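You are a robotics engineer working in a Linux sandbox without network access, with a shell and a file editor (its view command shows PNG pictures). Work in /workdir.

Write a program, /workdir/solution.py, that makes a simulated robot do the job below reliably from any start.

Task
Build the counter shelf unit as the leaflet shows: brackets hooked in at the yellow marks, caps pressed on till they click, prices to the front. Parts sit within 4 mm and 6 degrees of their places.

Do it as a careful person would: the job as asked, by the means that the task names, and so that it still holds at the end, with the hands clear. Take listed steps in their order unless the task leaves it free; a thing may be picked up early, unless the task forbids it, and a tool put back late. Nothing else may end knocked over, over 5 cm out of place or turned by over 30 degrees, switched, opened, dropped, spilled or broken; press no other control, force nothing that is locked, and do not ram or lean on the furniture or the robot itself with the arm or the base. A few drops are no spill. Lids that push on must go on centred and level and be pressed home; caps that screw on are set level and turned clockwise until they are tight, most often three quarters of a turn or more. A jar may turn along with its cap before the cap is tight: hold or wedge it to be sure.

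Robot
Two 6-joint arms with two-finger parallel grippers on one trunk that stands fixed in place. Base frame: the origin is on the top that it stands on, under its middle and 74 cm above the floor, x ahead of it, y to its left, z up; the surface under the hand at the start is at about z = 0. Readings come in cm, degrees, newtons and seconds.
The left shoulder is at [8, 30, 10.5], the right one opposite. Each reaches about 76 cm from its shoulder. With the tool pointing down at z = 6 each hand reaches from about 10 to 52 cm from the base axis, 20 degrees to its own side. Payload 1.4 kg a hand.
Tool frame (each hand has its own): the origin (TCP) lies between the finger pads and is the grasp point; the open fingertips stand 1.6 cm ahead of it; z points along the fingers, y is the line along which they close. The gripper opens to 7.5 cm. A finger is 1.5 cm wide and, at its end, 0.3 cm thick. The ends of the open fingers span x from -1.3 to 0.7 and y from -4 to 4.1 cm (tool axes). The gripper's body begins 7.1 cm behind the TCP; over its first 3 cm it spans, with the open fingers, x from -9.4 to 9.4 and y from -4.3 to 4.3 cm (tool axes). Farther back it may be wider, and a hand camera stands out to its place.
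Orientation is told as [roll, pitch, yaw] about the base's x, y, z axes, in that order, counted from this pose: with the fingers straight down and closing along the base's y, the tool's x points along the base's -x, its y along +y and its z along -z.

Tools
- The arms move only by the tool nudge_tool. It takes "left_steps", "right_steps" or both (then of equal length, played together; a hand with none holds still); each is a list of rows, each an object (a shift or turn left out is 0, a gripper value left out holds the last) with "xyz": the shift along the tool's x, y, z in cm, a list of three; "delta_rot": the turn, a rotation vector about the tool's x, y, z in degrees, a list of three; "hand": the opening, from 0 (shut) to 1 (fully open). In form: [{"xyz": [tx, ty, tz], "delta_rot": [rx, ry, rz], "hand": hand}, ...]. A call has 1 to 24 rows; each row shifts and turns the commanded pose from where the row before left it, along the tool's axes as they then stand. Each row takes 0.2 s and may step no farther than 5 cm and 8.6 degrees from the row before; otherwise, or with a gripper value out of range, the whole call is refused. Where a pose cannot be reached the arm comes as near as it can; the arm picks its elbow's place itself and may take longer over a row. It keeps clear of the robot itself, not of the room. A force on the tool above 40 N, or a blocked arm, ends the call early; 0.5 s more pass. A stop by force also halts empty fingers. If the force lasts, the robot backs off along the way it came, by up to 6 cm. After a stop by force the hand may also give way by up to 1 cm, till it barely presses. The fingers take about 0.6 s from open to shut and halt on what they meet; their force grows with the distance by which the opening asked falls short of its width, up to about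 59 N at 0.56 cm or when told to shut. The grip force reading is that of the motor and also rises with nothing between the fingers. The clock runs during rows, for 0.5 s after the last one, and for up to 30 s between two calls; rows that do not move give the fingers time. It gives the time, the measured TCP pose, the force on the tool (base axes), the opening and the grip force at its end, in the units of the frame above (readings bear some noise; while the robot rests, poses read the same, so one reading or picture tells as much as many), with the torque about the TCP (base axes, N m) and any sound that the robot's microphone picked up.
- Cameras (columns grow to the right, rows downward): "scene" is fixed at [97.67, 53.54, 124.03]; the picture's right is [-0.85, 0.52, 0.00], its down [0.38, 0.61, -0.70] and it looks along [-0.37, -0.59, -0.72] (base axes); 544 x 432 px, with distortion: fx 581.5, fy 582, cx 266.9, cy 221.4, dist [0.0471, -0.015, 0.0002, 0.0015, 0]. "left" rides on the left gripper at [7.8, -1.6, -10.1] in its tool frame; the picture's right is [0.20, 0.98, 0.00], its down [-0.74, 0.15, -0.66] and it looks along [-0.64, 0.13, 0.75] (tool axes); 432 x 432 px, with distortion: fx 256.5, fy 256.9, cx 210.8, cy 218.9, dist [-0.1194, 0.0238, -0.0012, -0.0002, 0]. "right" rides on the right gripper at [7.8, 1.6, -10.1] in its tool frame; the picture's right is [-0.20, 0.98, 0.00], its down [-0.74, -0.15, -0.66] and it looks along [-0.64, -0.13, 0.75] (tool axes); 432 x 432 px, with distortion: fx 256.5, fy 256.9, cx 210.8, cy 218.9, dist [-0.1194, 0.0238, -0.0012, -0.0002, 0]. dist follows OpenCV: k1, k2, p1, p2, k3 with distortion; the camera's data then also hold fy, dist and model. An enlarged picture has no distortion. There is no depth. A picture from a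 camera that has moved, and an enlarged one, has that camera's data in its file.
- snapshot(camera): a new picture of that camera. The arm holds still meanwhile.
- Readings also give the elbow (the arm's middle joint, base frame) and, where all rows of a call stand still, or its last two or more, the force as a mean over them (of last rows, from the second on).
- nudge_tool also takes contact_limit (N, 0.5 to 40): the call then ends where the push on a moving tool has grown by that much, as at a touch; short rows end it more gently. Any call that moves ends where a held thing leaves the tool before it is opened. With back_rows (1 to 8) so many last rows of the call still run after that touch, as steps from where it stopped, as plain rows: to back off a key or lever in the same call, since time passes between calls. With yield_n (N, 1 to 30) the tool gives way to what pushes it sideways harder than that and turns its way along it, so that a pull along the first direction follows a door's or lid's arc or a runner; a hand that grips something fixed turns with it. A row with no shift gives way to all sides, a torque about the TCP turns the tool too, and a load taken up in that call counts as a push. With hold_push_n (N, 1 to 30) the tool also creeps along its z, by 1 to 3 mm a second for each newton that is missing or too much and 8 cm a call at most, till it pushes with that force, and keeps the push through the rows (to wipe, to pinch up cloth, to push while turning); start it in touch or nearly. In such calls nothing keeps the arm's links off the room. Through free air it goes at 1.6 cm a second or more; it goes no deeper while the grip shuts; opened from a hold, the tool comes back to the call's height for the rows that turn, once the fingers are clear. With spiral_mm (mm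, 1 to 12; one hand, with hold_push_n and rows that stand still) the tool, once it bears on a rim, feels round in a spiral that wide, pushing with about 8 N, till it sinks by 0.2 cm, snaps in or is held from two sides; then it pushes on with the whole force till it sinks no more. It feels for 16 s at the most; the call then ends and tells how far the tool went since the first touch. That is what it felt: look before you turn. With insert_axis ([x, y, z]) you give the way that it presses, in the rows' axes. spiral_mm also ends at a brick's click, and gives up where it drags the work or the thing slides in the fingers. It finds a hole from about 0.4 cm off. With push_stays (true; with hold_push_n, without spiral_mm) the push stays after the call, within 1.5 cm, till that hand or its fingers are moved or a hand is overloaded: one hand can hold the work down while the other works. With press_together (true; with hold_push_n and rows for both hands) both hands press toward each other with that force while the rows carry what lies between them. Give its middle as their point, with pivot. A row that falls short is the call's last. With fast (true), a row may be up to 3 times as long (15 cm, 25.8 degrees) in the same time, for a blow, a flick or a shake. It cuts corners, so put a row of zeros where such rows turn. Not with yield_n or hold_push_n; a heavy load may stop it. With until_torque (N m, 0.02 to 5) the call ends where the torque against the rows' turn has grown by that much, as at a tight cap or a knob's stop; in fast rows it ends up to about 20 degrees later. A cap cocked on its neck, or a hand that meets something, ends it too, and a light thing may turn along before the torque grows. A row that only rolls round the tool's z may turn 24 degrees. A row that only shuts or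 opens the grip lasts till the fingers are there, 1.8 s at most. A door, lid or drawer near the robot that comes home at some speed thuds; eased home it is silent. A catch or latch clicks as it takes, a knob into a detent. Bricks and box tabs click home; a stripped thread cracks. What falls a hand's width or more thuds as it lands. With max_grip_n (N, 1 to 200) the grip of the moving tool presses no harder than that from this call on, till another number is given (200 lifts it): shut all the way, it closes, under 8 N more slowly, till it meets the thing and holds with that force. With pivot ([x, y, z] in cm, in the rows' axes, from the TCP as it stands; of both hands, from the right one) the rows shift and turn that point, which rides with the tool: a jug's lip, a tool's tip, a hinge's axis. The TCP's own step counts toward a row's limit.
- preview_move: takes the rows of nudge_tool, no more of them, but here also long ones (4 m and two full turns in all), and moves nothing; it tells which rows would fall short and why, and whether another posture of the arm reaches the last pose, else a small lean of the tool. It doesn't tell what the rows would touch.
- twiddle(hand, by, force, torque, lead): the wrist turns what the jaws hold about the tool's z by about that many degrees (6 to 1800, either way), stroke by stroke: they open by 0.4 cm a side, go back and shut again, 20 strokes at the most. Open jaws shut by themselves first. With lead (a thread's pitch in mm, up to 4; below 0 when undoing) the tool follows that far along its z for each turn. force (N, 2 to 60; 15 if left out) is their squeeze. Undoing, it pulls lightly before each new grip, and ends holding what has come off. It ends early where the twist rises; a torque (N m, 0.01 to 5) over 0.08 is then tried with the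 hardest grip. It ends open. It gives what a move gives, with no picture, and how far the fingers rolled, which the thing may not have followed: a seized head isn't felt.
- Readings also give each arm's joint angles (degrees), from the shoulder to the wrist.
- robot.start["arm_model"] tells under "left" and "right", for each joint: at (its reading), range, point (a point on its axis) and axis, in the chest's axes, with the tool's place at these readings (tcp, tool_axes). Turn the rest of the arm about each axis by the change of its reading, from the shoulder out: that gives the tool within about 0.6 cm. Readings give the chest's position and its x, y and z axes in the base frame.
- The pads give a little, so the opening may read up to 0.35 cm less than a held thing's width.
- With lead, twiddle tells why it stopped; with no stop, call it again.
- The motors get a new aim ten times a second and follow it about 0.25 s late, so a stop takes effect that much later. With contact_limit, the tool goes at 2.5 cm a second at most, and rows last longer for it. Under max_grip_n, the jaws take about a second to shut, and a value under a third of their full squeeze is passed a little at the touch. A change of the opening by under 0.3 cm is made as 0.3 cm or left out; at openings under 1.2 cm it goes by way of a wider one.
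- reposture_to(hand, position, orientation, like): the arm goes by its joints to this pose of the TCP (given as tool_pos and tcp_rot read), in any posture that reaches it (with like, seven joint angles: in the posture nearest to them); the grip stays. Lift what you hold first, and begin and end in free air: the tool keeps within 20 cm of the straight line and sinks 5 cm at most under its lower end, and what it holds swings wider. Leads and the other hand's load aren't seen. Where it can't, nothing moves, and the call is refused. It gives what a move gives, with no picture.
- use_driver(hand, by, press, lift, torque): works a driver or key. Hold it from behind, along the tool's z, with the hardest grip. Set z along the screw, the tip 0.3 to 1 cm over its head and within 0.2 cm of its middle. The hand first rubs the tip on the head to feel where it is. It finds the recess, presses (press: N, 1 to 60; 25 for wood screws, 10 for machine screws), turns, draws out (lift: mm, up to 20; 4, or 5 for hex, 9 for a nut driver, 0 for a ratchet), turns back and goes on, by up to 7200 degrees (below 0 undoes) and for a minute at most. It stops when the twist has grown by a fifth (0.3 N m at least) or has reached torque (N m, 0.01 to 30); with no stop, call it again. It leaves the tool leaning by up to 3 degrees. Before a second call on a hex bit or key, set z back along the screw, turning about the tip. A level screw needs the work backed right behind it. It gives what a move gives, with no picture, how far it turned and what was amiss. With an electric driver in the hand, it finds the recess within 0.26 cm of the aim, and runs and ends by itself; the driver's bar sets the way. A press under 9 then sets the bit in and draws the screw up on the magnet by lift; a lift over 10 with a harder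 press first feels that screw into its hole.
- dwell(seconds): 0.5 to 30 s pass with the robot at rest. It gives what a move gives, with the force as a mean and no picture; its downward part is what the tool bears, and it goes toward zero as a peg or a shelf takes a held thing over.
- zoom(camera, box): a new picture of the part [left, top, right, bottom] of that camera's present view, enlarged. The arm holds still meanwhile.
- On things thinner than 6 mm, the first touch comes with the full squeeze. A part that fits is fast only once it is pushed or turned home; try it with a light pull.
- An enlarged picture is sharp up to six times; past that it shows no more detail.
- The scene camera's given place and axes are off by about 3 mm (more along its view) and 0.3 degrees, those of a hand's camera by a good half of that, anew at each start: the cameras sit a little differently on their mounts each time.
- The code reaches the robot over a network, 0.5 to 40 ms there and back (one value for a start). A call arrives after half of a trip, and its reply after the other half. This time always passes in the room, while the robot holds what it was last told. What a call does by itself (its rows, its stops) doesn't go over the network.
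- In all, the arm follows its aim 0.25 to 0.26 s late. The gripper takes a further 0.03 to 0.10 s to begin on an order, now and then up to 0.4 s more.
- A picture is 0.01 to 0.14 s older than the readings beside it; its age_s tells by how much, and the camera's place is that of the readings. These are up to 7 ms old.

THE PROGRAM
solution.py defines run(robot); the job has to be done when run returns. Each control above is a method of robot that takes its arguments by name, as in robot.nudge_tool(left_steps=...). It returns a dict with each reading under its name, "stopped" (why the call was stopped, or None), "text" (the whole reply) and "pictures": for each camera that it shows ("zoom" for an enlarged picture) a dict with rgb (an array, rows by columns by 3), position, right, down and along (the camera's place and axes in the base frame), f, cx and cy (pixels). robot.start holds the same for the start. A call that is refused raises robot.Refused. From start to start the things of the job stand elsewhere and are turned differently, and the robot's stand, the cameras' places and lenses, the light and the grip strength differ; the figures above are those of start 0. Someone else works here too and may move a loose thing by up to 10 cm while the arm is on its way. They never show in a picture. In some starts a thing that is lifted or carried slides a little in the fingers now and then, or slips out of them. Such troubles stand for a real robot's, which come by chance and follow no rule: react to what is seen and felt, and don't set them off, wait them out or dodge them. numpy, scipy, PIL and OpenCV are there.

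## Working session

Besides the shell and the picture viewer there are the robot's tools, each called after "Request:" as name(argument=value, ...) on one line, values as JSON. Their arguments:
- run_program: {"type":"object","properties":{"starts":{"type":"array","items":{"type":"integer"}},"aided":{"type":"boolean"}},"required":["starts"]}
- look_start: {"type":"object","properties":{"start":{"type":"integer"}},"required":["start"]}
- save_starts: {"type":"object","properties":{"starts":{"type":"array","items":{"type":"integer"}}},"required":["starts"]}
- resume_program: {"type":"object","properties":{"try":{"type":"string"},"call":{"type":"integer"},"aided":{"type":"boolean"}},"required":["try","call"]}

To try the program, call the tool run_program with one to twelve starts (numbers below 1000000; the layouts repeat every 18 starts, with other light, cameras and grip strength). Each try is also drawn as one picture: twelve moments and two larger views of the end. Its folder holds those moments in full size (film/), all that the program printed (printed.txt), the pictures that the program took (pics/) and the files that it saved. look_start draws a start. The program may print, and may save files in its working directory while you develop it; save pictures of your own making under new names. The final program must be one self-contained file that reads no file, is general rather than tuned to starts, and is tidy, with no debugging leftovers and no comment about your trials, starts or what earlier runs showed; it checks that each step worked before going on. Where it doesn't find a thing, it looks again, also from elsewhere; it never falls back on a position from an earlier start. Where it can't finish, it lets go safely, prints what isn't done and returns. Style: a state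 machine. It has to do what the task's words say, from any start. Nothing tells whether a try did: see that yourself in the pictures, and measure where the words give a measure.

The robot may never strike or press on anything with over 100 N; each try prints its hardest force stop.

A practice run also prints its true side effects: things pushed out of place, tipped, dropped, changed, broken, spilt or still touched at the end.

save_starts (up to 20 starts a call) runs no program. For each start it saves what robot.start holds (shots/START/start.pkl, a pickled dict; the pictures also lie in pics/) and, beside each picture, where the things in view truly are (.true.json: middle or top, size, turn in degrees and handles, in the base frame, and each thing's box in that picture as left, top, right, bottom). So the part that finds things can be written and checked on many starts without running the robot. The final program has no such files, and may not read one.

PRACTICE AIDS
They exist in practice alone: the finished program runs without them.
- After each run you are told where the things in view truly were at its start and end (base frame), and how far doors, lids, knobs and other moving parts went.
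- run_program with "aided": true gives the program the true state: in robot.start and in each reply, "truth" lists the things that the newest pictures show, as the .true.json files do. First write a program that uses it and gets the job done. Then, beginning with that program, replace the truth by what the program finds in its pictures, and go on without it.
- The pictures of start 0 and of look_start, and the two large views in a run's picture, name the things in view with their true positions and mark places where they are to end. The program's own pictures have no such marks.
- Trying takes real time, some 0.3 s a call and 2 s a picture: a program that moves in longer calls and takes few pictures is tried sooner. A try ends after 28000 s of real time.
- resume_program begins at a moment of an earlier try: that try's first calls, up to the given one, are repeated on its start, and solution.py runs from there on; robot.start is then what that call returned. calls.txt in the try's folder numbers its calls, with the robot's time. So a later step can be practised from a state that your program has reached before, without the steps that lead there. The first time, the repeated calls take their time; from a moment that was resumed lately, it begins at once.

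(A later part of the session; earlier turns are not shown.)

```bash
cd /workdir && ./lg 049
```

```text
/workdir/runs/049_start36
resumed /workdir/runs/043_start36/c239_25_offer.pkl 328.2 328.2
== 239 offer ['panel 1'] t328 cpu2
  see 245 panel 1 96/95 moved -0.68 0.46 -0.52 -0.22 0.39 -0.06
  see 254 panel 1 98/98 moved 0.11 -0.12 0.33 -0.08 -0.00 -0.07
  see 262 panel 1 97/98 moved 0.01 -0.10 0.09 -0.09 0.00 -0.01
== 262 enter ['panel 1'] t354 cpu5
    adv 263 F0.0 part 0.14 -0.01 21.81 | 0.5 -0.3 0.1
    adv 264 F0.0 part 0.12 0.12 21.52 | 0.2 -0.2 0.1
    adv 265 F0.0 part 0.03 0.09 21.09 | 0.1 0.0 -0.2
    adv 266 F0.0 part 0.11 0.10 20.64 | -0.2 0.1 0.0
    adv 267 F0.0 part 0.06 0.08 20.31 | 0.3 0.0 0.0
    adv 268 F0.0 part 0.09 0.01 19.96 | -0.0 0.0 -0.1
  see 271 panel 1 98/98 moved -0.00 -0.28 0.07 -0.01 0.02 -0.02
== 271 seat ['panel 1'] t364 cpu6
    adv 272 F0.0 part 0.09 0.03 19.46 | -0.0 0.1 -0.0
    adv 273 F0.0 part 0.07 0.01 19.09 | -0.2 0.2 -0.1
    adv 274 F0.0 part 0.09 -0.04 18.79 | -0.1 0.1 -0.1
    adv 275 F0.0 part 0.06 0.05 18.39 | -0.2 0.2 -0.2
    adv 276 F0.0 part 0.14 0.03 17.91 | -0.2 0.1 -0.1
    adv 277 F0.0 part 0.13 0.07 16.98 | 0.3 -0.1 -0.1
    adv 278 F0.0 part 0.11 0.01 15.32 | 0.1 0.1 -0.1
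    adv 279 F0.0 part 0.09 -0.02 12.48 | 0.1 -0.0 0.1
    adv 280 F0.0 part 0.02 0.02 9.73 | 0.1 0.0 -0.2
    adv 281 F0.0 part 0.07 -0.01 6.69 | 0.1 -0.1 -0.1
    adv 282 F0.0 part 0.06 -0.03 3.71 | -0.0 -0.1 -0.1
    adv 283 F0.0 part 0.03 -0.00 0.62 | -0.0 -0.0 -0.1
    adv 284 F0.0 part 0.04 0.14 0.09 | 0.2 0.0 -0.1
    sea 285 F2.0 part 0.00 0.02 0.05 | 0.0 -0.1 0.1
    sea 286 F0.0 part -0.06 0.07 0.06 | 0.2 -0.0 0.1
== 286 release ['panel 1'] t397 cpu6
== 288 inspect ['panel 1'] t400 cpu6
  see 291 panel 1 99/96 moved 0.07 0.25 0.27 0.01 0.03 0.00
== 291 pick ['panel 2'] t400 cpu7
  reach right panel 2 [  0.    -6.75   5.7    0.   270.    40.  ] [20. 31. 85. 26. 11. 14.]
  see 296 panel 2 95/96 moved 0.03 0.30 -0.10 -0.06 0.04 0.00
  see 302 panel 2 96/99 moved -0.03 0.09 -0.05 0.02 -0.01 0.00
   gl 303 reach r err -0.18 -0.07 -0.03 | 0.09 0.04 0.09 F [-1. -1.  1.] 
  grip 304 right 0.22 58.9
   gl 305 pick r err -0.11 0.07 -0.74 | -0.12 0.95 -0.09 F [-0. -2. -2.] 
== 306 bring ['panel 2'] t430 cpu13
  see 308 panel 2 95/96 moved -0.23 0.16 0.15 -0.07 -0.21 0.17
== 308 offer ['panel 2'] t430 cpu13
  see 314 panel 2 88/93 87/93 94/93 moved -0.48 -0.27 0.12 -0.34 0.11 -0.05
  see 323 panel 2 96/91 moved -0.04 -0.03 0.03 0.00 0.02 -0.07
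== 323 enter ['panel 2'] t452 cpu16
    adv 324 F0.0 part 0.09 -0.03 14.71 | 0.3 -0.2 -0.1
    adv 325 F0.0 part 0.05 0.02 14.35 | 0.3 -0.2 -0.0
    adv 326 F0.0 part 0.04 -0.03 14.05 | 0.1 -0.1 -0.0
    adv 327 F0.0 part 0.01 -0.02 13.84 | 0.2 -0.1 0.0
    adv 328 F0.0 part 0.01 0.02 13.45 | 0.1 -0.1 0.0
    adv 329 F0.0 part 0.09 0.06 12.89 | 0.4 -0.1 -0.1
  see 332 panel 2 94/90 moved 0.08 -0.05 -0.04 -0.12 0.02 -0.02
== 332 seat ['panel 2'] t462 cpu17
    adv 333 F0.0 part -0.06 0.00 12.40 | 0.2 0.0 0.0
    adv 334 F0.0 part -0.03 0.06 12.00 | 0.4 -0.2 0.1
    adv 335 F0.0 part 0.03 -0.08 11.67 | 0.4 -0.2 -0.2
    adv 336 F0.0 part -0.02 0.04 10.85 | -0.5 0.1 -0.0
    adv 337 F0.0 part -0.01 -0.02 9.83 | 0.2 0.0 0.1
    adv 338 F0.0 part -0.10 -0.11 7.85 | -0.0 0.1 0.1
    adv 339 F0.0 part -0.12 -0.05 4.89 | 0.5 -0.2 0.0
    adv 340 F0.0 part -0.11 -0.13 1.77 | 0.2 -0.1 -0.1
    adv 341 F0.0 part -0.12 0.07 0.11 | 0.6 -0.2 0.1
    adv 342 F0.0 part -0.10 -0.03 0.08 | 0.4 0.1 0.0
    sea 343 F2.0 part -0.10 -0.05 0.08 | 0.3 0.0 0.0
    sea 344 F0.0 part -0.15 -0.02 0.11 | 0.3 0.0 0.1
== 344 release ['panel 2'] t486 cpu17
== 346 inspect ['panel 2'] t489 cpu17
  see 349 panel 2 85/92 87/92 86/92 moved 0.06 0.21 0.22 -0.03 -0.04 0.01
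== 349 pick ['panel 3'] t489 cpu19
END ['panel 3', 'cap 1', 'cap 2', 'bracket 1', 'bracket 2', 'shelf 1', 'rail 1', 'bracket 3', 'bracket 4', 'shelf 2', 'rail 2'] []
```

```bash
cd /workdir && ./sol "" && df -h /workdir | tail -1 && du -sh runs
```

```text
/dev/vda        252G  2.9G   79G   4% /
1.4G	runs
```

Request:
run_program(starts=[100,101,102,103,104,105,106,107,108,109,110,111], aided=true)

```text
start 100: the program ran to its end; ended at 1197 s after 768 calls; force stops 0; side effects: none; picture: runs/050_start100/film.png
truly, at the start (base frame, cm): shelf unit base middle [27.4, -31.0, 2.6], turned 92.0 degrees; slotted upright middle [38.5, 3.2, 13.9], turned 90.0 degrees; slotted upright middle [28.5, 3.2, 13.9], turned 90.0 degrees; back panel middle [36.5, -13.9, 3.9], turned 180.0 degrees; back panel middle [36.5, -10.6, 3.9], turned 180.0 degrees; back panel middle [36.5, -7.3, 3.9], turned 180.0 degrees; shelf bracket middle [45.9, -43.2, 3.5], turned 90.0 degrees; shelf bracket middle [45.9, -39.0, 3.5], turned 90.0 degrees; small shelf middle [36.5, -66.7, 2.3], turned 180.0 degrees; price rail middle [36.5, -4.0, 1.7], turned -180.0 degrees; shelf bracket middle [45.9, -34.8, 3.5], turned 90.0 degrees; shelf bracket middle [45.9, -30.6, 3.5], turned 90.0 degrees; small shelf middle [36.5, -54.3, 2.3], turned -180.0 degrees; price rail middle [36.5, -0.8, 1.7], turned -180.0 degrees; post cap middle [46.9, -26.2, 1.3], turned 56.0 degrees; post cap middle [43.9, -20.5, 1.3], turned 90.0 degrees
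truly, at the end (base frame, cm): shelf unit base middle [16.6, 1.2, 2.6], turned 79.0 degrees; slotted upright middle [12.5, 13.2, 14.1], turned 79.0 degrees; slotted upright middle [8.5, -8.5, 14.1], turned 79.0 degrees; back panel middle [9.7, 2.7, 22.6], turned -101.0 degrees; back panel middle [9.8, 2.6, 15.6], turned -101.0 degrees; back panel middle [9.7, 2.5, 8.6], turned -101.0 degrees; shelf bracket middle [46.0, -43.2, 3.5], turned 90.0 degrees; shelf bracket middle [46.0, -39.0, 3.5], turned 90.0 degrees; small shelf middle [36.5, -66.7, 2.3], turned 180.0 degrees; price rail middle [46.8, -2.7, 1.7], turned 170.0 degrees; shelf bracket middle [46.0, -34.8, 3.5], turned 90.0 degrees; shelf bracket middle [46.0, -30.6, 3.5], turned 90.0 degrees; small shelf middle [36.5, -54.3, 2.3], turned -180.0 degrees; price rail middle [47.4, 0.5, 1.7], turned 170.0 degrees; post cap middle [35.2, -23.0, 0.8], turned 87.0 degrees; post cap middle [8.5, -8.5, 27.4], turned 127.0 degrees

start 101: the program ran to its end; ended at 319 s after 207 calls; force stops 0; side effects: none; picture: runs/050_start101/film.png
truly, at the start (base frame, cm): shelf unit base middle [27.8, -26.5, 2.6], turned 90.0 degrees; slotted upright middle [38.5, 8.2, 13.9], turned 90.0 degrees; slotted upright middle [28.5, 8.2, 13.9], turned 90.0 degrees; back panel middle [36.5, -8.9, 3.9], turned 180.0 degrees; back panel middle [36.5, -5.6, 3.9], turned 180.0 degrees; back panel middle [36.5, -2.3, 3.9], turned 180.0 degrees; shelf bracket middle [45.9, -38.2, 3.5], turned 90.0 degrees; shelf bracket middle [45.9, -34.0, 3.5], turned 90.0 degrees; small shelf middle [36.5, -61.7, 2.3], turned 180.0 degrees; price rail middle [36.5, 1.0, 1.7], turned -180.0 degrees; shelf bracket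 middle [45.9, -29.8, 3.5], turned 90.0 degrees; shelf bracket middle [45.9, -25.6, 3.5], turned 90.0 degrees; small shelf middle [36.5, -49.3, 2.3], turned -180.0 degrees; price rail middle [36.5, 4.2, 1.7], turned -180.0 degrees; post cap middle [48.6, -19.3, 1.3], turned 77.0 degrees; post cap middle [43.9, -15.5, 1.3], turned 90.0 degrees
truly, at the end (base frame, cm): shelf unit base middle [24.8, -25.7, 2.6], turned 93.0 degrees; slotted upright middle [45.5, 8.6, 13.9], turned 92.0 degrees; slotted upright middle [35.5, 8.2, 13.9], turned 92.0 degrees; back panel middle [44.1, -8.6, 3.9], turned -178.0 degrees; back panel middle [44.0, -5.3, 3.9], turned -178.0 degrees; back panel middle [43.9, -2.0, 3.9], turned -178.0 degrees; shelf bracket middle [45.9, -38.2, 3.5], turned 90.0 degrees; shelf bracket middle [45.9, -34.0, 3.5], turned 90.0 degrees; small shelf middle [36.5, -61.7, 2.3], turned 180.0 degrees; price rail middle [43.8, 1.3, 1.7], turned -178.0 degrees; shelf bracket middle [45.9, -29.8, 3.5], turned 90.0 degrees; shelf bracket middle [45.9, -25.6, 3.5], turned 90.0 degrees; small shelf middle [36.5, -49.3, 2.3], turned -180.0 degrees; price rail middle [43.7, 4.5, 1.7], turned -178.0 degrees; post cap middle [48.6, -19.3, 1.3], turned 77.0 degrees; post cap middle [43.9, -15.5, 1.3], turned 90.0 degrees

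start 102: the program ran to its end; ended at 933 s after 596 calls; force stops 0; side effects: none; picture: runs/050_start102/film.png
truly, at the start (base frame, cm): shelf unit base middle [22.8, -36.5, 2.6], turned 90.0 degrees; slotted upright middle [33.5, -1.8, 13.9], turned 90.0 degrees; slotted upright middle [23.5, -1.8, 13.9], turned 90.0 degrees; back panel middle [31.5, -18.9, 3.9], turned 180.0 degrees; back panel middle [31.5, -15.6, 3.9], turned 180.0 degrees; back panel middle [31.5, -12.3, 3.9], turned 180.0 degrees; shelf bracket middle [40.9, -48.2, 3.5], turned 90.0 degrees; shelf bracket middle [40.9, -44.0, 3.5], turned 90.0 degrees; small shelf middle [31.5, -71.7, 2.3], turned 180.0 degrees; shelf bracket middle [40.9, -39.8, 3.5], turned 90.0 degrees; shelf bracket middle [40.9, -35.6, 3.5], turned 90.0 degrees; small shelf middle [31.5, -59.3, 2.3], turned -180.0 degrees; price rail middle [31.5, -5.8, 1.7], turned -180.0 degrees; post cap middle [42.9, -30.0, 1.3], turned 90.0 degrees; post cap middle [38.9, -25.5, 1.3], turned 90.0 degrees; bracket holder middle [40.9, -36.5, 2.5], turned 90.0 degrees
truly, at the end (base frame, cm): shelf unit base middle [14.2, 0.0, 2.6], turned 87.0 degrees; slotted upright middle [7.4, -10.6, 14.1], turned 87.0 degrees; slotted upright middle [8.6, 11.3, 14.1], turned 87.0 degrees; back panel middle [43.1, -19.0, 4.7], turned -177.0 degrees; back panel middle [7.3, 0.4, 15.6], turned -93.0 degrees; back panel middle [7.3, 0.4, 8.6], turned -93.0 degrees; shelf bracket middle [40.9, -48.2, 3.5], turned 90.0 degrees; shelf bracket middle [40.9, -44.0, 3.5], turned 90.0 degrees; small shelf middle [31.5, -71.7, 2.3], turned 180.0 degrees; price rail middle [43.9, -8.7, 1.7], turned -177.0 degrees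; shelf bracket middle [40.9, -39.8, 3.5], turned 90.0 degrees; shelf bracket middle [40.9, -35.6, 3.5], turned 90.0 degrees; small shelf middle [31.5, -59.3, 2.3], turned -180.0 degrees; price rail middle [43.7, -5.5, 1.7], turned -177.0 degrees; post cap middle [42.9, -30.0, 1.3], turned 90.0 degrees; post cap middle [38.9, -25.5, 1.3], turned 90.0 degrees

start 103: the program ran to its end; ended at 1625 s after 1143 calls; force stops 0; side effects: none; picture: runs/050_start103/film.png
truly, at the start (base frame, cm): shelf unit base middle [27.8, -36.5, 2.6], turned 90.0 degrees; slotted upright middle [38.3, -2.2, 13.9], turned 90.0 degrees; slotted upright middle [28.3, -2.2, 13.9], turned 90.0 degrees; back panel middle [36.4, -19.3, 3.9], turned -180.0 degrees; back panel middle [36.4, -16.0, 3.9], turned -180.0 degrees; back panel middle [36.4, -12.7, 3.9], turned -180.0 degrees; shelf bracket middle [45.9, -48.2, 3.5], turned 90.0 degrees; shelf bracket middle [45.9, -44.0, 3.5], turned 90.0 degrees; small shelf middle [36.5, -71.7, 2.3], turned 180.0 degrees; shelf bracket middle [45.9, -39.8, 3.5], turned 90.0 degrees; shelf bracket middle [45.9, -35.6, 3.5], turned 90.0 degrees; small shelf middle [36.5, -59.3, 2.3], turned -180.0 degrees; price rail middle [36.3, -6.2, 1.7], turned -180.0 degrees; post cap middle [48.3, -30.8, 1.3], turned 168.0 degrees; post cap middle [43.9, -25.5, 1.3], turned 90.0 degrees; yellow t-shirt middle [34.2, 35.6, 3.2], its own corners (two of the hem, then the upper outer ends) [[42.1, 36.0, 0.1], [34.9, 35.2, 0.1], [29.3, 45.4, 0.1], [39.7, 27.9, 0.1]], the middle of its top edge [25.8, 37.9, 0.5], 20% lying open
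truly, at the end (base frame, cm): shelf unit base middle [18.1, -1.2, 2.6], turned 90.0 degrees; slotted upright middle [12.0, -12.2, 14.1], turned 90.0 degrees; slotted upright middle [12.1, 9.8, 14.1], turned 90.0 degrees; back panel middle [11.4, -1.1, 22.6], turned -90.0 degrees; back panel middle [11.3, -1.1, 15.6], turned -90.0 degrees; back panel middle [11.2, -1.1, 8.6], turned -90.0 degrees; shelf bracket middle [18.5, 9.8, 20.5], turned 90.0 degrees; shelf bracket middle [18.5, -12.2, 20.5], turned 90.0 degrees; small shelf middle [18.8, -1.1, 23.6], turned 90.0 degrees; price rail middle [23.8, -1.3, 12.9], turned 90.0 degrees; shelf bracket middle [18.4, 9.8, 8.5], turned 90.0 degrees; shelf bracket middle [18.3, -12.2, 8.5], turned 90.0 degrees; small shelf middle [18.8, -1.3, 11.6], turned 90.0 degrees; price rail middle [23.9, -1.2, 24.9], turned 90.0 degrees; post cap middle [12.2, -12.2, 27.4], turned 116.0 degrees; yellow t-shirt middle [34.2, 35.6, 3.2], its own corners (two of the hem, then the upper outer ends) [[42.1, 36.0, 0.1], [34.9, 35.2, 0.1], [29.3, 45.4, 0.1], [39.7, 27.9, 0.1]], the middle of its top edge [25.8, 37.9, 0.5], 20% lying open

start 104: the program ran to its end; ended at 172 s after 65 calls; force stops 0; side effects: none; picture: runs/050_start104/film.png
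truly, at the start (base frame, cm): shelf unit base middle [27.8, -21.5, 2.6], turned 90.0 degrees; slotted upright middle [38.5, 13.2, 13.9], turned 90.0 degrees; slotted upright middle [28.5, 13.2, 13.9], turned 90.0 degrees; back panel middle [36.5, -3.9, 3.9], turned 180.0 degrees; back panel middle [36.5, -0.6, 3.9], turned 180.0 degrees; back panel middle [36.5, 2.7, 3.9], turned 180.0 degrees; shelf bracket middle [45.9, -33.2, 3.5], turned 90.0 degrees; shelf bracket middle [45.9, -29.0, 3.5], turned 90.0 degrees; small shelf middle [36.5, -56.7, 2.3], turned 180.0 degrees; price rail middle [36.5, 6.0, 1.7], turned -180.0 degrees; shelf bracket middle [45.9, -24.8, 3.5], turned 90.0 degrees; shelf bracket middle [45.9, -20.6, 3.5], turned 90.0 degrees; small shelf middle [36.5, -44.3, 2.3], turned -180.0 degrees; price rail middle [36.5, 9.2, 1.7], turned -180.0 degrees; post cap middle [47.9, -15.0, 1.3], turned 90.0 degrees; post cap middle [43.5, -12.2, 1.3], turned -95.0 degrees
truly, at the end (base frame, cm): shelf unit base middle [27.8, -21.5, 2.6], turned 90.0 degrees; slotted upright middle [38.5, 13.2, 13.9], turned 90.0 degrees; slotted upright middle [28.5, 13.2, 13.9], turned 90.0 degrees; back panel middle [36.5, -3.9, 3.9], turned 180.0 degrees; back panel middle [36.5, -0.6, 3.9], turned 180.0 degrees; back panel middle [36.5, 2.7, 3.9], turned 180.0 degrees; shelf bracket middle [45.9, -33.2, 3.5], turned 90.0 degrees; shelf bracket middle [45.9, -29.0, 3.5], turned 90.0 degrees; small shelf middle [36.5, -56.7, 2.3], turned 180.0 degrees; price rail middle [36.5, 6.0, 1.7], turned -180.0 degrees; shelf bracket middle [45.9, -24.8, 3.5], turned 90.0 degrees; shelf bracket middle [45.9, -20.6, 3.5], turned 90.0 degrees; small shelf middle [36.5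, -44.3, 2.3], turned -180.0 degrees; price rail middle [36.5, 9.2, 1.7], turned -180.0 degrees; post cap middle [47.9, -15.0, 1.3], turned 90.0 degrees; post cap middle [43.5, -12.2, 1.3], turned -95.0 degrees

start 105: the program ran to its end; ended at 2901 s after 1624 calls; force stops 0; side effects: none; picture: runs/050_start105/film.png
truly, at the start (base frame, cm): shelf unit base middle [27.8, -26.5, 2.6], turned 90.0 degrees; slotted upright middle [38.5, 8.2, 13.9], turned 90.0 degrees; slotted upright middle [28.5, 8.2, 13.9], turned 90.0 degrees; back panel middle [36.5, -8.9, 3.9], turned 180.0 degrees; back panel middle [36.5, -5.6, 3.9], turned 180.0 degrees; back panel middle [36.5, -2.3, 3.9], turned 180.0 degrees; shelf bracket middle [45.9, -38.2, 3.5], turned 90.0 degrees; shelf bracket middle [45.9, -34.0, 3.5], turned 90.0 degrees; small shelf middle [36.5, -61.7, 2.3], turned 180.0 degrees; price rail middle [36.5, 1.0, 1.7], turned -180.0 degrees; shelf bracket middle [45.9, -29.8, 3.5], turned 90.0 degrees; shelf bracket middle [45.9, -25.6, 3.5], turned 90.0 degrees; small shelf middle [36.5, -49.3, 2.3], turned -180.0 degrees; price rail middle [36.5, 4.2, 1.7], turned -180.0 degrees; post cap middle [43.9, -21.1, 1.3], turned 61.0 degrees; post cap middle [43.9, -15.5, 1.3], turned 90.0 degrees
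truly, at the end (base frame, cm): shelf unit base middle [17.7, -1.3, 2.6], turned 90.0 degrees; slotted upright middle [11.5, -12.2, 14.1], turned 90.0 degrees; slotted upright middle [11.7, 9.8, 14.1], turned 90.0 degrees; back panel middle [10.9, -1.2, 22.6], turned -91.0 degrees; back panel middle [10.8, -1.2, 15.6], turned -91.0 degrees; back panel middle [10.8, -1.2, 8.6], turned -90.0 degrees; shelf bracket middle [46.1, -38.2, 3.5], turned 90.0 degrees; shelf bracket middle [44.9, -34.0, 3.9], turned 90.0 degrees; small shelf middle [36.5, -61.7, 2.3], turned 180.0 degrees; price rail middle [23.3, -1.4, 12.9], turned 90.0 degrees; shelf bracket middle [18.0, 9.7, 8.5], turned 90.0 degrees; shelf bracket middle [17.8, -12.3, 8.5], turned 90.0 degrees; small shelf middle [18.3, -1.2, 11.6], turned 90.0 degrees; price rail middle [46.4, 4.4, 1.7], turned -177.0 degrees; post cap middle [11.7, -12.2, 27.4], turned 29.0 degrees; post cap middle [11.8, 9.8, 27.4], turned -137.0 degrees

start 106: the program ran to its end; ended at 2337 s after 1482 calls; force stops 0; side effects: none; picture: runs/050_start106/film.png
truly, at the start (base frame, cm): shelf unit base middle [26.5, -31.3, 2.6], turned 89.0 degrees; slotted upright middle [38.5, 3.2, 13.9], turned 90.0 degrees; slotted upright middle [28.5, 3.2, 13.9], turned 90.0 degrees; back panel middle [36.5, -13.9, 3.9], turned 180.0 degrees; back panel middle [36.5, -10.6, 3.9], turned 180.0 degrees; back panel middle [36.5, -7.3, 3.9], turned 180.0 degrees; shelf bracket middle [45.2, -43.3, 3.5], turned 91.0 degrees; shelf bracket middle [45.1, -39.1, 3.5], turned 91.0 degrees; small shelf middle [36.5, -66.7, 2.3], turned 180.0 degrees; price rail middle [36.5, -4.0, 1.7], turned -180.0 degrees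; shelf bracket middle [45.1, -34.9, 3.5], turned 91.0 degrees; shelf bracket middle [45.0, -30.7, 3.5], turned 91.0 degrees; small shelf middle [36.5, -54.3, 2.3], turned -180.0 degrees; price rail middle [36.5, -0.8, 1.7], turned -180.0 degrees; post cap middle [46.9, -25.1, 1.3], turned 91.0 degrees; post cap middle [42.8, -20.6, 1.3], turned 91.0 degrees
truly, at the end (base frame, cm): shelf unit base middle [14.3, -1.7, 2.6], turned 74.0 degrees; slotted upright middle [5.5, -10.7, 14.1], turned 74.0 degrees; slotted upright middle [11.4, 10.5, 14.1], turned 74.0 degrees; back panel middle [7.8, 0.0, 22.6], turned -105.0 degrees; back panel middle [7.7, 0.1, 15.6], turned -105.0 degrees; back panel middle [7.7, 0.2, 8.6], turned -105.0 degrees; shelf bracket middle [17.6, 8.9, 20.5], turned 75.0 degrees; shelf bracket middle [11.5, -12.9, 20.5], turned 69.0 degrees; small shelf middle [16.4, -2.2, 23.6], turned 82.0 degrees; price rail middle [19.8, -3.2, 12.9], turned 75.0 degrees; shelf bracket middle [17.5, 8.9, 8.5], turned 74.0 degrees; shelf bracket middle [11.6, -12.4, 8.5], turned 74.0 degrees; small shelf middle [14.9, -2.0, 11.6], turned 74.0 degrees; price rail middle [16.6, -2.2, 23.5], turned 75.0 degrees; post cap middle [11.6, 10.5, 27.4], turned -104.0 degrees; post cap middle [5.6, -10.8, 27.4], turned -137.0 degrees

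start 107: the program ran to its end; ended at 191 s after 114 calls; force stops 0; side effects: none; picture: runs/050_start107/film.png
truly, at the start (base frame, cm): shelf unit base middle [27.8, -36.5, 2.6], turned 90.0 degrees; slotted upright middle [40.0, -2.3, 13.9], turned 90.0 degrees; slotted upright middle [30.0, -2.3, 13.9], turned 90.0 degrees; back panel middle [38.0, -19.4, 3.9], turned 180.0 degrees; back panel middle [38.0, -16.1, 3.9], turned 180.0 degrees; back panel middle [38.0, -12.8, 3.9], turned 180.0 degrees; shelf bracket middle [45.9, -48.2, 3.5], turned 90.0 degrees; shelf bracket middle [45.9, -44.0, 3.5], turned 90.0 degrees; small shelf middle [36.5, -71.7, 2.3], turned 180.0 degrees; price rail middle [38.0, -9.5, 1.7], turned 180.0 degrees; shelf bracket middle [45.9, -39.8, 3.5], turned 90.0 degrees; shelf bracket middle [45.9, -35.6, 3.5], turned 90.0 degrees; small shelf middle [36.5, -59.3, 2.3], turned -180.0 degrees; price rail middle [38.0, -6.3, 1.7], turned 180.0 degrees; post cap middle [39.9, -30.6, 1.3], turned -20.0 degrees; post cap middle [45.0, -26.2, 1.3], turned -68.0 degrees
truly, at the end (base frame, cm): shelf unit base middle [27.8, -36.5, 2.6], turned 90.0 degrees; slotted upright middle [46.0, -2.1, 13.9], turned 91.0 degrees; slotted upright middle [36.0, -2.2, 13.9], turned 91.0 degrees; back panel middle [44.3, -19.2, 3.9], turned -179.0 degrees; back panel middle [44.2, -15.9, 3.9], turned -179.0 degrees; back panel middle [44.2, -12.6, 3.9], turned -179.0 degrees; shelf bracket middle [45.9, -48.2, 3.5], turned 90.0 degrees; shelf bracket middle [45.9, -44.0, 3.5], turned 90.0 degrees; small shelf middle [36.5, -71.7, 2.3], turned 180.0 degrees; price rail middle [44.1, -9.3, 1.7], turned -179.0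 degrees; shelf bracket middle [45.9, -39.8, 3.5], turned 90.0 degrees; shelf bracket middle [45.9, -35.6, 3.5], turned 90.0 degrees; small shelf middle [36.5, -59.3, 2.3], turned -180.0 degrees; price rail middle [44.1, -6.1, 1.7], turned -179.0 degrees; post cap middle [39.9, -30.6, 1.3], turned -20.0 degrees; post cap middle [45.0, -26.2, 1.3], turned -68.0 degrees

start 108: the program ran to its end; ended at 1246 s after 856 calls; force stops 0; side effects: none; picture: runs/050_start108/film.png
truly, at the start (base frame, cm): shelf unit base middle [32.8, -36.5, 2.6], turned 90.0 degrees; slotted upright middle [43.5, -1.8, 13.9], turned 90.0 degrees; slotted upright middle [33.5, -1.8, 13.9], turned 90.0 degrees; back panel middle [41.5, -18.9, 3.9], turned 180.0 degrees; back panel middle [41.5, -15.6, 3.9], turned 180.0 degrees; back panel middle [41.5, -12.3, 3.9], turned 180.0 degrees; shelf bracket middle [50.9, -48.2, 3.5], turned 90.0 degrees; shelf bracket middle [50.9, -44.0, 3.5], turned 90.0 degrees; small shelf middle [41.5, -71.7, 2.3], turned 180.0 degrees; price rail middle [41.5, -9.0, 1.7], turned -180.0 degrees; shelf bracket middle [50.9, -39.8, 3.5], turned 90.0 degrees; shelf bracket middle [50.9, -35.6, 3.5], turned 90.0 degrees; small shelf middle [41.5, -59.3, 2.3], turned -180.0 degrees; price rail middle [41.5, -5.8, 1.7], turned -180.0 degrees; post cap middle [52.5, -31.6, 1.3], turned 1.0 degrees; post cap middle [47.6, -26.4, 1.3], turned -16.0 degrees
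truly, at the end (base frame, cm): shelf unit base middle [20.1, -1.0, 2.6], turned 90.0 degrees; slotted upright middle [14.0, -12.2, 14.1], turned 90.0 degrees; slotted upright middle [14.0, 10.0, 14.1], turned 90.0 degrees; back panel middle [13.3, -0.8, 22.6], turned -90.0 degrees; back panel middle [13.2, -0.9, 15.6], turned -90.0 degrees; back panel middle [13.2, -1.0, 8.6], turned -90.0 degrees; shelf bracket middle [50.9, -48.2, 3.5], turned 90.0 degrees; shelf bracket middle [20.3, 10.0, 8.5], turned 90.0 degrees; small shelf middle [41.5, -71.7, 2.3], turned -180.0 degrees; price rail middle [25.7, -1.0, 13.0], turned 90.0 degrees; shelf bracket middle [20.4, -12.1, 20.5], turned 92.0 degrees; shelf bracket middle [20.3, -11.8, 8.5], turned 93.0 degrees; small shelf middle [20.6, -1.0, 11.6], turned 90.0 degrees; price rail middle [47.7, -5.1, 1.7], turned 179.0 degrees; post cap middle [14.1, 10.1, 27.4], turned 170.0 degrees; post cap middle [14.2, -12.3, 27.4], turned -24.0 degrees

start 109: the program ran to its end; ended at 528 s after 339 calls; force stops 0; side effects: none; picture: runs/050_start109/film.png
truly, at the start (base frame, cm): shelf unit base middle [25.8, -36.4, 2.6], turned -1.0 degrees; slotted upright middle [43.5, -2.3, 13.9], turned 91.0 degrees; slotted upright middle [33.5, -2.4, 13.9], turned 91.0 degrees; back panel middle [41.7, -19.4, 3.9], turned -179.0 degrees; back panel middle [41.7, -16.1, 3.9], turned -179.0 degrees; back panel middle [41.6, -12.8, 3.9], turned -179.0 degrees; shelf bracket middle [50.0, -48.5, 3.5], turned 88.0 degrees; shelf bracket middle [50.1, -44.3, 3.5], turned 88.0 degrees; small shelf middle [41.5, -71.7, 2.3], turned 180.0 degrees; price rail middle [41.6, -9.5, 1.7], turned -179.0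 degrees; shelf bracket middle [50.3, -40.1, 3.5], turned 88.0 degrees; shelf bracket middle [50.4, -35.9, 3.5], turned 88.0 degrees; small shelf middle [41.5, -59.3, 2.3], turned -180.0 degrees; price rail middle [41.6, -6.3, 1.7], turned -179.0 degrees; post cap middle [52.6, -30.4, 1.3], turned 88.0 degrees; post cap middle [48.8, -25.7, 1.3], turned 88.0 degrees
truly, at the end (base frame, cm): shelf unit base middle [27.1, 17.1, 2.6], turned 157.0 degrees; slotted upright middle [24.4, 16.8, 4.0], turned -93.0 degrees; slotted upright middle [47.6, 6.3, 13.9], turned 65.0 degrees; back panel middle [47.8, -12.3, 3.9], turned 155.0 degrees; back panel middle [49.1, -9.3, 3.9], turned 155.0 degrees; back panel middle [50.5, -6.3, 3.9], turned 155.0 degrees; shelf bracket middle [50.0, -48.5, 3.5], turned 88.0 degrees; shelf bracket middle [50.1, -44.3, 3.5], turned 88.0 degrees; small shelf middle [41.5, -71.7, 2.3], turned 180.0 degrees; price rail middle [51.9, -3.7, 1.7], turned 155.0 degrees; shelf bracket middle [50.3, -40.1, 3.5], turned 88.0 degrees; shelf bracket middle [50.4, -35.9, 3.5], turned 88.0 degrees; small shelf middle [41.5, -59.3, 2.3], turned -180.0 degrees; price rail middle [53.3, -0.8, 1.7], turned 155.0 degrees; post cap middle [52.6, -30.4, 1.3], turned 88.0 degrees; post cap middle [48.8, -25.7, 1.3], turned 88.0 degrees

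start 110: the program ran to its end; ended at 1675 s after 1084 calls; force stops 0; side effects: none; picture: runs/050_start110/film.png
truly, at the start (base frame, cm): shelf unit base middle [27.8, -26.5, 2.6], turned 90.0 degrees; slotted upright middle [38.5, 8.2, 13.9], turned 90.0 degrees; slotted upright middle [28.5, 8.2, 13.9], turned 90.0 degrees; back panel middle [36.5, -8.9, 3.9], turned 180.0 degrees; back panel middle [36.5, -5.6, 3.9], turned 180.0 degrees; back panel middle [36.5, -2.3, 3.9], turned 180.0 degrees; shelf bracket middle [45.9, -38.2, 3.5], turned 90.0 degrees; shelf bracket middle [45.9, -34.0, 3.5], turned 90.0 degrees; small shelf middle [35.7, -61.7, 2.3], turned -180.0 degrees; price rail middle [36.5, 1.0, 1.7], turned -180.0 degrees; shelf bracket middle [45.9, -29.8, 3.5], turned 90.0 degrees; shelf bracket middle [45.9, -25.6, 3.5], turned 90.0 degrees; small shelf middle [35.7, -49.3, 2.3], turned -180.0 degrees; price rail middle [36.5, 4.2, 1.7], turned -180.0 degrees; post cap middle [47.9, -20.0, 1.3], turned 90.0 degrees; post cap middle [43.9, -15.5, 1.3], turned 90.0 degrees
truly, at the end (base frame, cm): shelf unit base middle [18.0, -0.7, 2.6], turned 90.0 degrees; slotted upright middle [12.0, -11.9, 14.1], turned 90.0 degrees; slotted upright middle [11.9, 10.3, 14.1], turned 90.0 degrees; back panel middle [11.3, -0.9, 22.6], turned -89.0 degrees; back panel middle [11.2, -0.9, 15.6], turned -89.0 degrees; back panel middle [11.1, -0.8, 8.6], turned -90.0 degrees; shelf bracket middle [45.9, -38.2, 3.5], turned 90.0 degrees; shelf bracket middle [18.2, 10.4, 8.5], turned 91.0 degrees; small shelf middle [17.8, 1.8, 12.1], turned 85.0 degrees; price rail middle [43.3, 1.1, 1.7], turned -177.0 degrees; shelf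 bracket middle [45.9, -29.8, 3.5], turned 90.0 degrees; shelf bracket middle [18.3, -12.3, 8.5], turned 85.0 degrees; small shelf middle [18.8, -0.5, 8.7], turned 90.0 degrees; price rail middle [43.2, 4.3, 1.7], turned -177.0 degrees; post cap middle [12.0, 10.3, 27.4], turned -172.0 degrees; post cap middle [12.2, -12.1, 27.4], turned 79.0 degrees

start 111: the program ran to its end; ended at 873 s after 576 calls; force stops 0; side effects: su long tipped; su long on the floor; su panel0 on the floor; su panel1 on the floor; su panel2 on the floor; su rail0 on the floor; picture: runs/050_start111/film.png
truly, at the start (base frame, cm): shelf unit base middle [22.8, -41.5, 2.6], turned 90.0 degrees; slotted upright middle [33.5, -6.8, 13.9], turned 90.0 degrees; slotted upright middle [23.5, -6.8, 13.9], turned 90.0 degrees; back panel middle [31.5, -23.9, 3.9], turned 180.0 degrees; back panel middle [31.5, -20.6, 3.9], turned 180.0 degrees; back panel middle [31.5, -17.3, 3.9], turned 180.0 degrees; shelf bracket middle [40.9, -53.2, 3.5], turned 90.0 degrees; shelf bracket middle [40.9, -49.0, 3.5], turned 90.0 degrees; small shelf middle [31.5, -76.7, 2.3], turned 180.0 degrees; price rail middle [31.5, -14.0, 1.7], turned -180.0 degrees; shelf bracket middle [40.9, -44.8, 3.5], turned 90.0 degrees; shelf bracket middle [40.9, -40.6, 3.5], turned 90.0 degrees; small shelf middle [31.5, -64.3, 2.3], turned -180.0 degrees; price rail middle [31.5, -10.8, 1.7], turned -180.0 degrees; post cap middle [34.8, -35.4, 1.3], turned -147.0 degrees; post cap middle [40.7, -29.4, 1.3], turned 137.0 degrees
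truly, at the end (base frame, cm): shelf unit base middle [43.8, -2.6, 2.4], turned -4.0 degrees; slotted upright middle [55.3, 2.9, 13.8], turned -4.0 degrees; slotted upright middle [33.3, 4.3, 14.1], turned -4.0 degrees; back panel middle [86.0, -39.5, -73.8], turned 22.0 degrees; back panel middle [82.9, -32.3, -73.6], turned 27.0 degrees; back panel middle [85.8, -23.9, -73.8], turned 35.0 degrees; shelf bracket middle [41.8, -58.0, 3.5], turned 88.0 degrees; shelf bracket middle [41.9, -53.8, 3.5], turned 88.0 degrees; small shelf middle [31.2, -77.8, 2.3], turned 178.0 degrees; price rail middle [83.0, -19.9, -72.7], turned 40.0 degrees; shelf bracket middle [42.1, -49.7, 3.5], turned 88.0 degrees; shelf bracket middle [42.3, -45.5, 3.5], turned 88.0 degrees; small shelf middle [31.7, -65.4, 2.3], turned 178.0 degrees; price rail middle [78.9, -18.3, -73.5], turned 46.0 degrees; post cap middle [36.4, -40.0, 1.3], turned -150.0 degrees; post cap middle [42.5, -34.4, 1.3], turned 133.0 degrees
```

```bash
cd /workdir && ./tr 050 14 150
```

```text
## 050_start100
42 upright 1:   search 68 scene rack 98 94 57 59 47 (33.7 -1.1 -12.9)
87 upright 1:   ! 96 None "right hand out of reach, approached as far as the arm can: row 4 (row 4: the arm would meet the robots body; short by 0.4 c
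87 upright 1: move_base: the right arm stopped: out of reach
97 upright 1:   search 103 scene base 95 98 (25.9 -30.4 4.1)
192 upright 1: offer: the upright 1 is not where it was thought to be
199 upright 1: offer: the upright 1 is not where it was thought to be
207 upright 1:   ! 255 stopped in row 3 (left hand): the arm was blocked; the commanded pose is now the measured one 
207 upright 1: offer: the left arm stopped: stopped in row 3 (left hand): the arm was blocked; the commanded pose is now the measured one
314 upright 1: enter: the upright 1 does not go in
351 upright 1: enter: the upright 1 does not go in
377 upright 1: enter: the upright 1 does not go in
488 panel 1:   ! 492 stopped in row 9 (right hand): the held thing left the tool; the commanded pose is now the measured one 
488 panel 1: pick: the right arm stopped: stopped in row 9 (right hand): the held thing left the tool; the commanded pose is now the measured one
492 panel 1:   search 496 scene base 92 95 (16.2 1.5 -11.3)
## 050_start101
78 upright 1:   ! 90 None "right hand out of reach, approached as far as the arm can: row 1 (row 1: the arm would meet the robots body; short by 0.4 c
78 upright 1: move_base: the right arm stopped: out of reach
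95 upright 1:   ! 104 None "right hand out of reach, approached as far as the arm can: row 3 (row 3: the arm would meet the robots body; short by 1.4 
95 upright 1: move_base: the right arm stopped: out of reach
109 upright 1:   ! 119 None "right hand out of reach, approached as far as the arm can: row 3 (row 3: the arm would meet the robots body; short by 2.8
109 upright 1: move_base: the right arm stopped: out of reach
124 upright 1:   ! 134 None "right hand out of reach, approached as far as the arm can: row 3 (row 3: the arm would meet the robots body; short by 1.2
124 upright 1: move_base: the right arm stopped: out of reach
139 upright 1:   ! 149 None "right hand out of reach, approached as far as the arm can: row 3 (row 3: the arm would meet the robots body; short by 1.0
139 upright 1: move_base: the right arm stopped: out of reach
154 upright 1:   ! 166 None "right hand out of reach, approached as far as the arm can: row 3 (row 3: the arm would meet the robots body; short by 1.1
154 upright 1: move_base: the right arm stopped: out of reach
171 upright 1:   ! 182 None "right hand out of reach, approached as far as the arm can: row 3 (row 3: the arm would meet the robots body; short by 1.1
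171 upright 1: move_base: the right arm stopped: out of reach
## 050_start102
441 panel 3:   ! 456 stopped in row 13 (right hand): the held thing left the tool; the commanded pose is now the measured one 
441 panel 3: pick: the right arm stopped: stopped in row 13 (right hand): the held thing left the tool; the commanded pose is now the measured one
456 panel 3:   search 467 scene panel 3 99 77 77 55 49 68 66 (43.4 -16.4 -91.1)
456 panel 3:   search 475 scene panel 3 99 76 77 76 56 50 68 69 (43.4 -16.4 -91.2)
475 panel 3: pick: the panel 3 is not where it was thought to be
479 panel 3:   search 489 scene panel 3 99 76 77 77 59 52 68 70 (43.4 -16.4 88.9)
489 panel 3: pick: the panel 3 is not where it was thought to be
493 panel 3:   search 503 scene panel 3 99 76 77 77 55 55 68 66 (43.4 -16.4 88.9)
503 panel 3: pick: the panel 3 is not where it was thought to be
511 panel 3:   search 523 scene panel 3 99 64 59 50 52 65 77 77 (43.5 -17.2 -90.9)
523 panel 3: pick: the panel 3 is not where it was thought to be
528 panel 3:   search 535 scene panel 3 98 71 71 53 59 (44.6 -23.6 94.3)
535 panel 3: pick: the panel 3 is not where it was thought to be
539 panel 3:   search 549 scene panel 3 97 65 70 51 70 65 76 69 (42.3 -14.6 94.1)
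## 050_start103
263 panel 1:   search 271 scene shelf 1 96 87 70 74 92 91 77 77 72 83 79 96 91 96 96 86 61 80 83 72  (36.7 -72.8 90.6)
304 panel 1: enter: the panel 1 does not go in
345 panel 1: enter: the panel 1 does not go in
367 panel 1: enter: the panel 1 does not go in
425 panel 2:   search 433 scene shelf 1 93 96 90 70 92 85 80 72 76 80 74 63 79 86 82 81 73 83 76 80  (36.8 -72.6 91.3)
694 bracket 2:   search 701 scene shelf 1 92 78 84 76 75 78 92 85 67 93 96 86 84 70 85 81 62 75 87 88  (37.7 -72.4 91.0)
1142  t1621: END  
## 050_start104
33 upright 1: calibrate: the right arm has no clear way
37 upright 1: calibrate: the right arm has no clear way
40 upright 1: calibrate: the right arm has no clear way
43 upright 1: calibrate: the right arm has no clear way
46 upright 1: calibrate: the right arm has no clear way
49 upright 1: calibrate: the right arm has no clear way
52 upright 1: calibrate: the right arm has no clear way
55 upright 1: calibrate: the right arm has no clear way
58 upright 1: calibrate: the right arm has no clear way
61 upright 1: END upright 1, upright 2, panel 1, panel 2, panel 3, cap 1, cap 2, bracket 1, bracket 2, shelf 1, rail 1, bracket 3, bracket 4, shelf 2,
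## 050_start105
434 cap 1: pick: the left arm cannot reach
853 bracket 3: enter: the bracket 3 does not go in
956 bracket 3: enter: the bracket 3 does not go in
1008 bracket 3: enter: the bracket 3 does not go in
1078 bracket 3: enter: the bracket 3 does not go in
1181 bracket 3: enter: the bracket 3 does not go in
1284 bracket 3: enter: the bracket 3 does not go in
1387 bracket 3: enter: the bracket 3 does not go in
1491 bracket 3: enter: the bracket 3 does not go in
1571 bracket 3: enter: the bracket 3 does not go in
1598 bracket 3: END bracket 3, bracket 4, shelf 2, rail 2 
## 050_start106
76 upright 1:   ! 89 None "right hand out of reach, approached as far as the arm can: row 2 (row 2: the arm would meet the robots body; short by 2.3 c
76 upright 1: move_base: the right arm stopped: out of reach
94 upright 1: move_base: the base does not slide
115 upright 1:   search 123 scene base 95 98 (21.3 -22.7 0.2)
123 upright 1:   ! 143 None "left hand out of reach, approached as far as the arm can: row 2 (row 2: the arm would meet the robots body; short by 0.7 
123 upright 1: move_base: the left arm stopped: out of reach
144 upright 1:   search 150 scene base 93 98 (20.4 -4.3 -1.7)
590 bracket 1:   search 595 scene shelf 1 92 75 75 75 63 97 71 67 73 70 63 66 67 66 75 61 (36.1 -67.2 89.1)
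949 shelf 2: offer: the shelf 2 is not where it was thought to be
982 shelf 2: bring: the shelf 2 is not where it was thought to be
984 shelf 2: bring: the shelf 2 is not where it was thought to be
988 shelf 2: offer: the shelf 2 is not where it was thought to be
996 shelf 2: offer: the shelf 2 is not where it was thought to be
1065 rail 2:   search 1069 scene base 99 77 42 (14.8 -1.8 -16.4)
## 050_start107
68 upright 1: move_base: the base is not where it was thought to be
74 upright 1: move_base: the base is not where it was thought to be
79 upright 1: move_base: the base is not where it was thought to be
84 upright 1: move_base: the base is not where it was thought to be
89 upright 1: move_base: the base is not where it was thought to be
94 upright 1: move_base: the base is not where it was thought to be
99 upright 1: move_base: the base is not where it was thought to be
104 upright 1: move_base: the base is not where it was thought to be
109 upright 1: END upright 1, upright 2, panel 1, panel 2, panel 3, cap 1, cap 2, bracket 1, bracket 2, shelf 1, rail 1, bracket 3, bracket 4, shelf 2
## 050_start108
80 upright 1:   ! 94 None "right hand out of reach, approached as far as the arm can: row 2 (row 2: the arm would meet the robots body; short by 1.2 c
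80 upright 1: move_base: the right arm stopped: out of reach
95 upright 1:   search 101 scene base 87 99 (29.3 -34.3 5.5)
226 upright 2: enter: the upright 2 does not go in
820 bracket 3: retake: the bracket 3 is not where it was thought to be
831 bracket 3: recover: the right arm cannot reach
839 bracket 3: retake: the bracket 3 is not where it was thought to be
850 bracket 3: recover: the right arm cannot reach
851 bracket 3: recover: the right arm cannot reach
852 bracket 3: recover: the right arm cannot reach
853 bracket 3: recover: the right arm cannot reach
853 bracket 3: recover: the right arm cannot reach
853 bracket 3: recover: the right arm cannot reach
853 bracket 3: recover: the right arm cannot reach
## 050_start109
72 upright 1:   ! 95 stopped in row 8 (right hand): the arm was blocked; the commanded pose is now the measured one 
72 upright 1: move_base: the right arm stopped: stopped in row 8 (right hand): the arm was blocked; the commanded pose is now the measured one
95 upright 1:   search 101 scene rack 79 98 (46.4 -10.0 -2.4)
207 upright 1: enter: the upright 1 does not go in
270 upright 1:   ! 272 stopped in row 9 (left hand): the arm was blocked; the commanded pose is now the measured one 
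270 upright 1: enter: the left arm stopped: stopped in row 9 (left hand): the arm was blocked; the commanded pose is now the measured one
308 upright 1:   ! 311 stopped in row 22 (left hand): the arm was blocked; the commanded pose is now the measured one 
308 upright 1: enter: the left arm stopped: stopped in row 22 (left hand): the arm was blocked; the commanded pose is now the measured one
311 upright 1: recover: the right arm cannot reach
312 upright 1: recover: the right arm cannot reach
312 upright 1: recover: the right arm cannot reach
312 upright 1: recover: the right arm cannot reach
312 upright 1: recover: the right arm cannot reach
312 upright 1: recover: the right arm cannot reach
## 050_start110
81 upright 1:   ! 96 None "right hand out of reach, approached as far as the arm can: row 6 (row 6: the arm would meet the robots body; short by 1.5 c
81 upright 1: move_base: the right arm stopped: out of reach
97 upright 1:   search 103 scene base 96 98 (23.0 -24.4 4.7)
103 upright 1:   ! 122 None "left hand out of reach, approached as far as the arm can: row 2 (row 2: the arm would meet the robots body; short by 0.8 
103 upright 1: move_base: the left arm stopped: out of reach
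123 upright 1:   search 130 scene base 97 97 (19.8 -5.0 1.0)
310 panel 1: offer: the panel 1 has shifted in the hand
739 shelf 1: offer: the shelf 1 is not where it was thought to be
754 shelf 1:   search 764 scene shelf 1 85 70 83 65 77 81 69 55 69 73 58 64 52 26 48 71 60 60 63 75  (20.2 -0.2 -2.8)
754 shelf 1:   search 769 scene shelf 1 83 79 81 67 57 71 71 72 41 74 46 56 67 66 74 44 58 54 33 46  (20.1 -0.5 -2.6)
790 shelf 1: offer: the shelf 1 is not where it was thought to be
813 shelf 1:   search 827 scene shelf 1 73 53 42 54 44 53 46 49 50 36 44 59 58 54 58 60 54 56 55 53  NONE
813 shelf 1:   search 835 scene shelf 1 72 56 44 49 55 40 48 51 53 34 56 61 60 52 58 52 39 54 50 53  (13.6 -4.0 173.1)
920 shelf 1: enter: the shelf 1 does not go in
## 050_start111
103 upright 1:   ! 111 None "right hand out of reach, approached as far as the arm can: row 3 (row 3: the arm would meet the robots body; short by 0.8
103 upright 1: move_base: the right arm stopped: out of reach
116 upright 1:   ! 138 None "left hand out of reach, approached as far as the arm can: row 3 (row 3: the arm would meet the robots body; short by 0.7 
116 upright 1: move_base: the left arm stopped: out of reach
139 upright 1:   search 146 scene base 98 98 (19.6 -6.5 -2.5)
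181 upright 1:   ! 211 None "right hand out of reach, approached as far as the arm can: row 2 (row 2: the arm would meet the robots body; short by 0.5
181 upright 1: back_up: the right arm stopped: out of reach
212 upright 1:   search 222 scene base 98 96 (15.2 -0.3 -0.6)
379 panel 1:   ! 383 stopped in row 22 (right hand): the held thing left the tool; the commanded pose is now the measured one 
379 panel 1: pick: the right arm stopped: stopped in row 22 (right hand): the held thing left the tool; the commanded pose is now the measured one
383 panel 1:   ! 384 None heard: thud, thud, thud, thud
383 panel 1:   search 386 scene base 18 NONE
383 panel 1:   search 393 scene rack 19 23 39 31 29 23 21 NONE
383 panel 1:   search 397 scene tray 23 97 55 78 (37.4 -46.6 -2.3)
```

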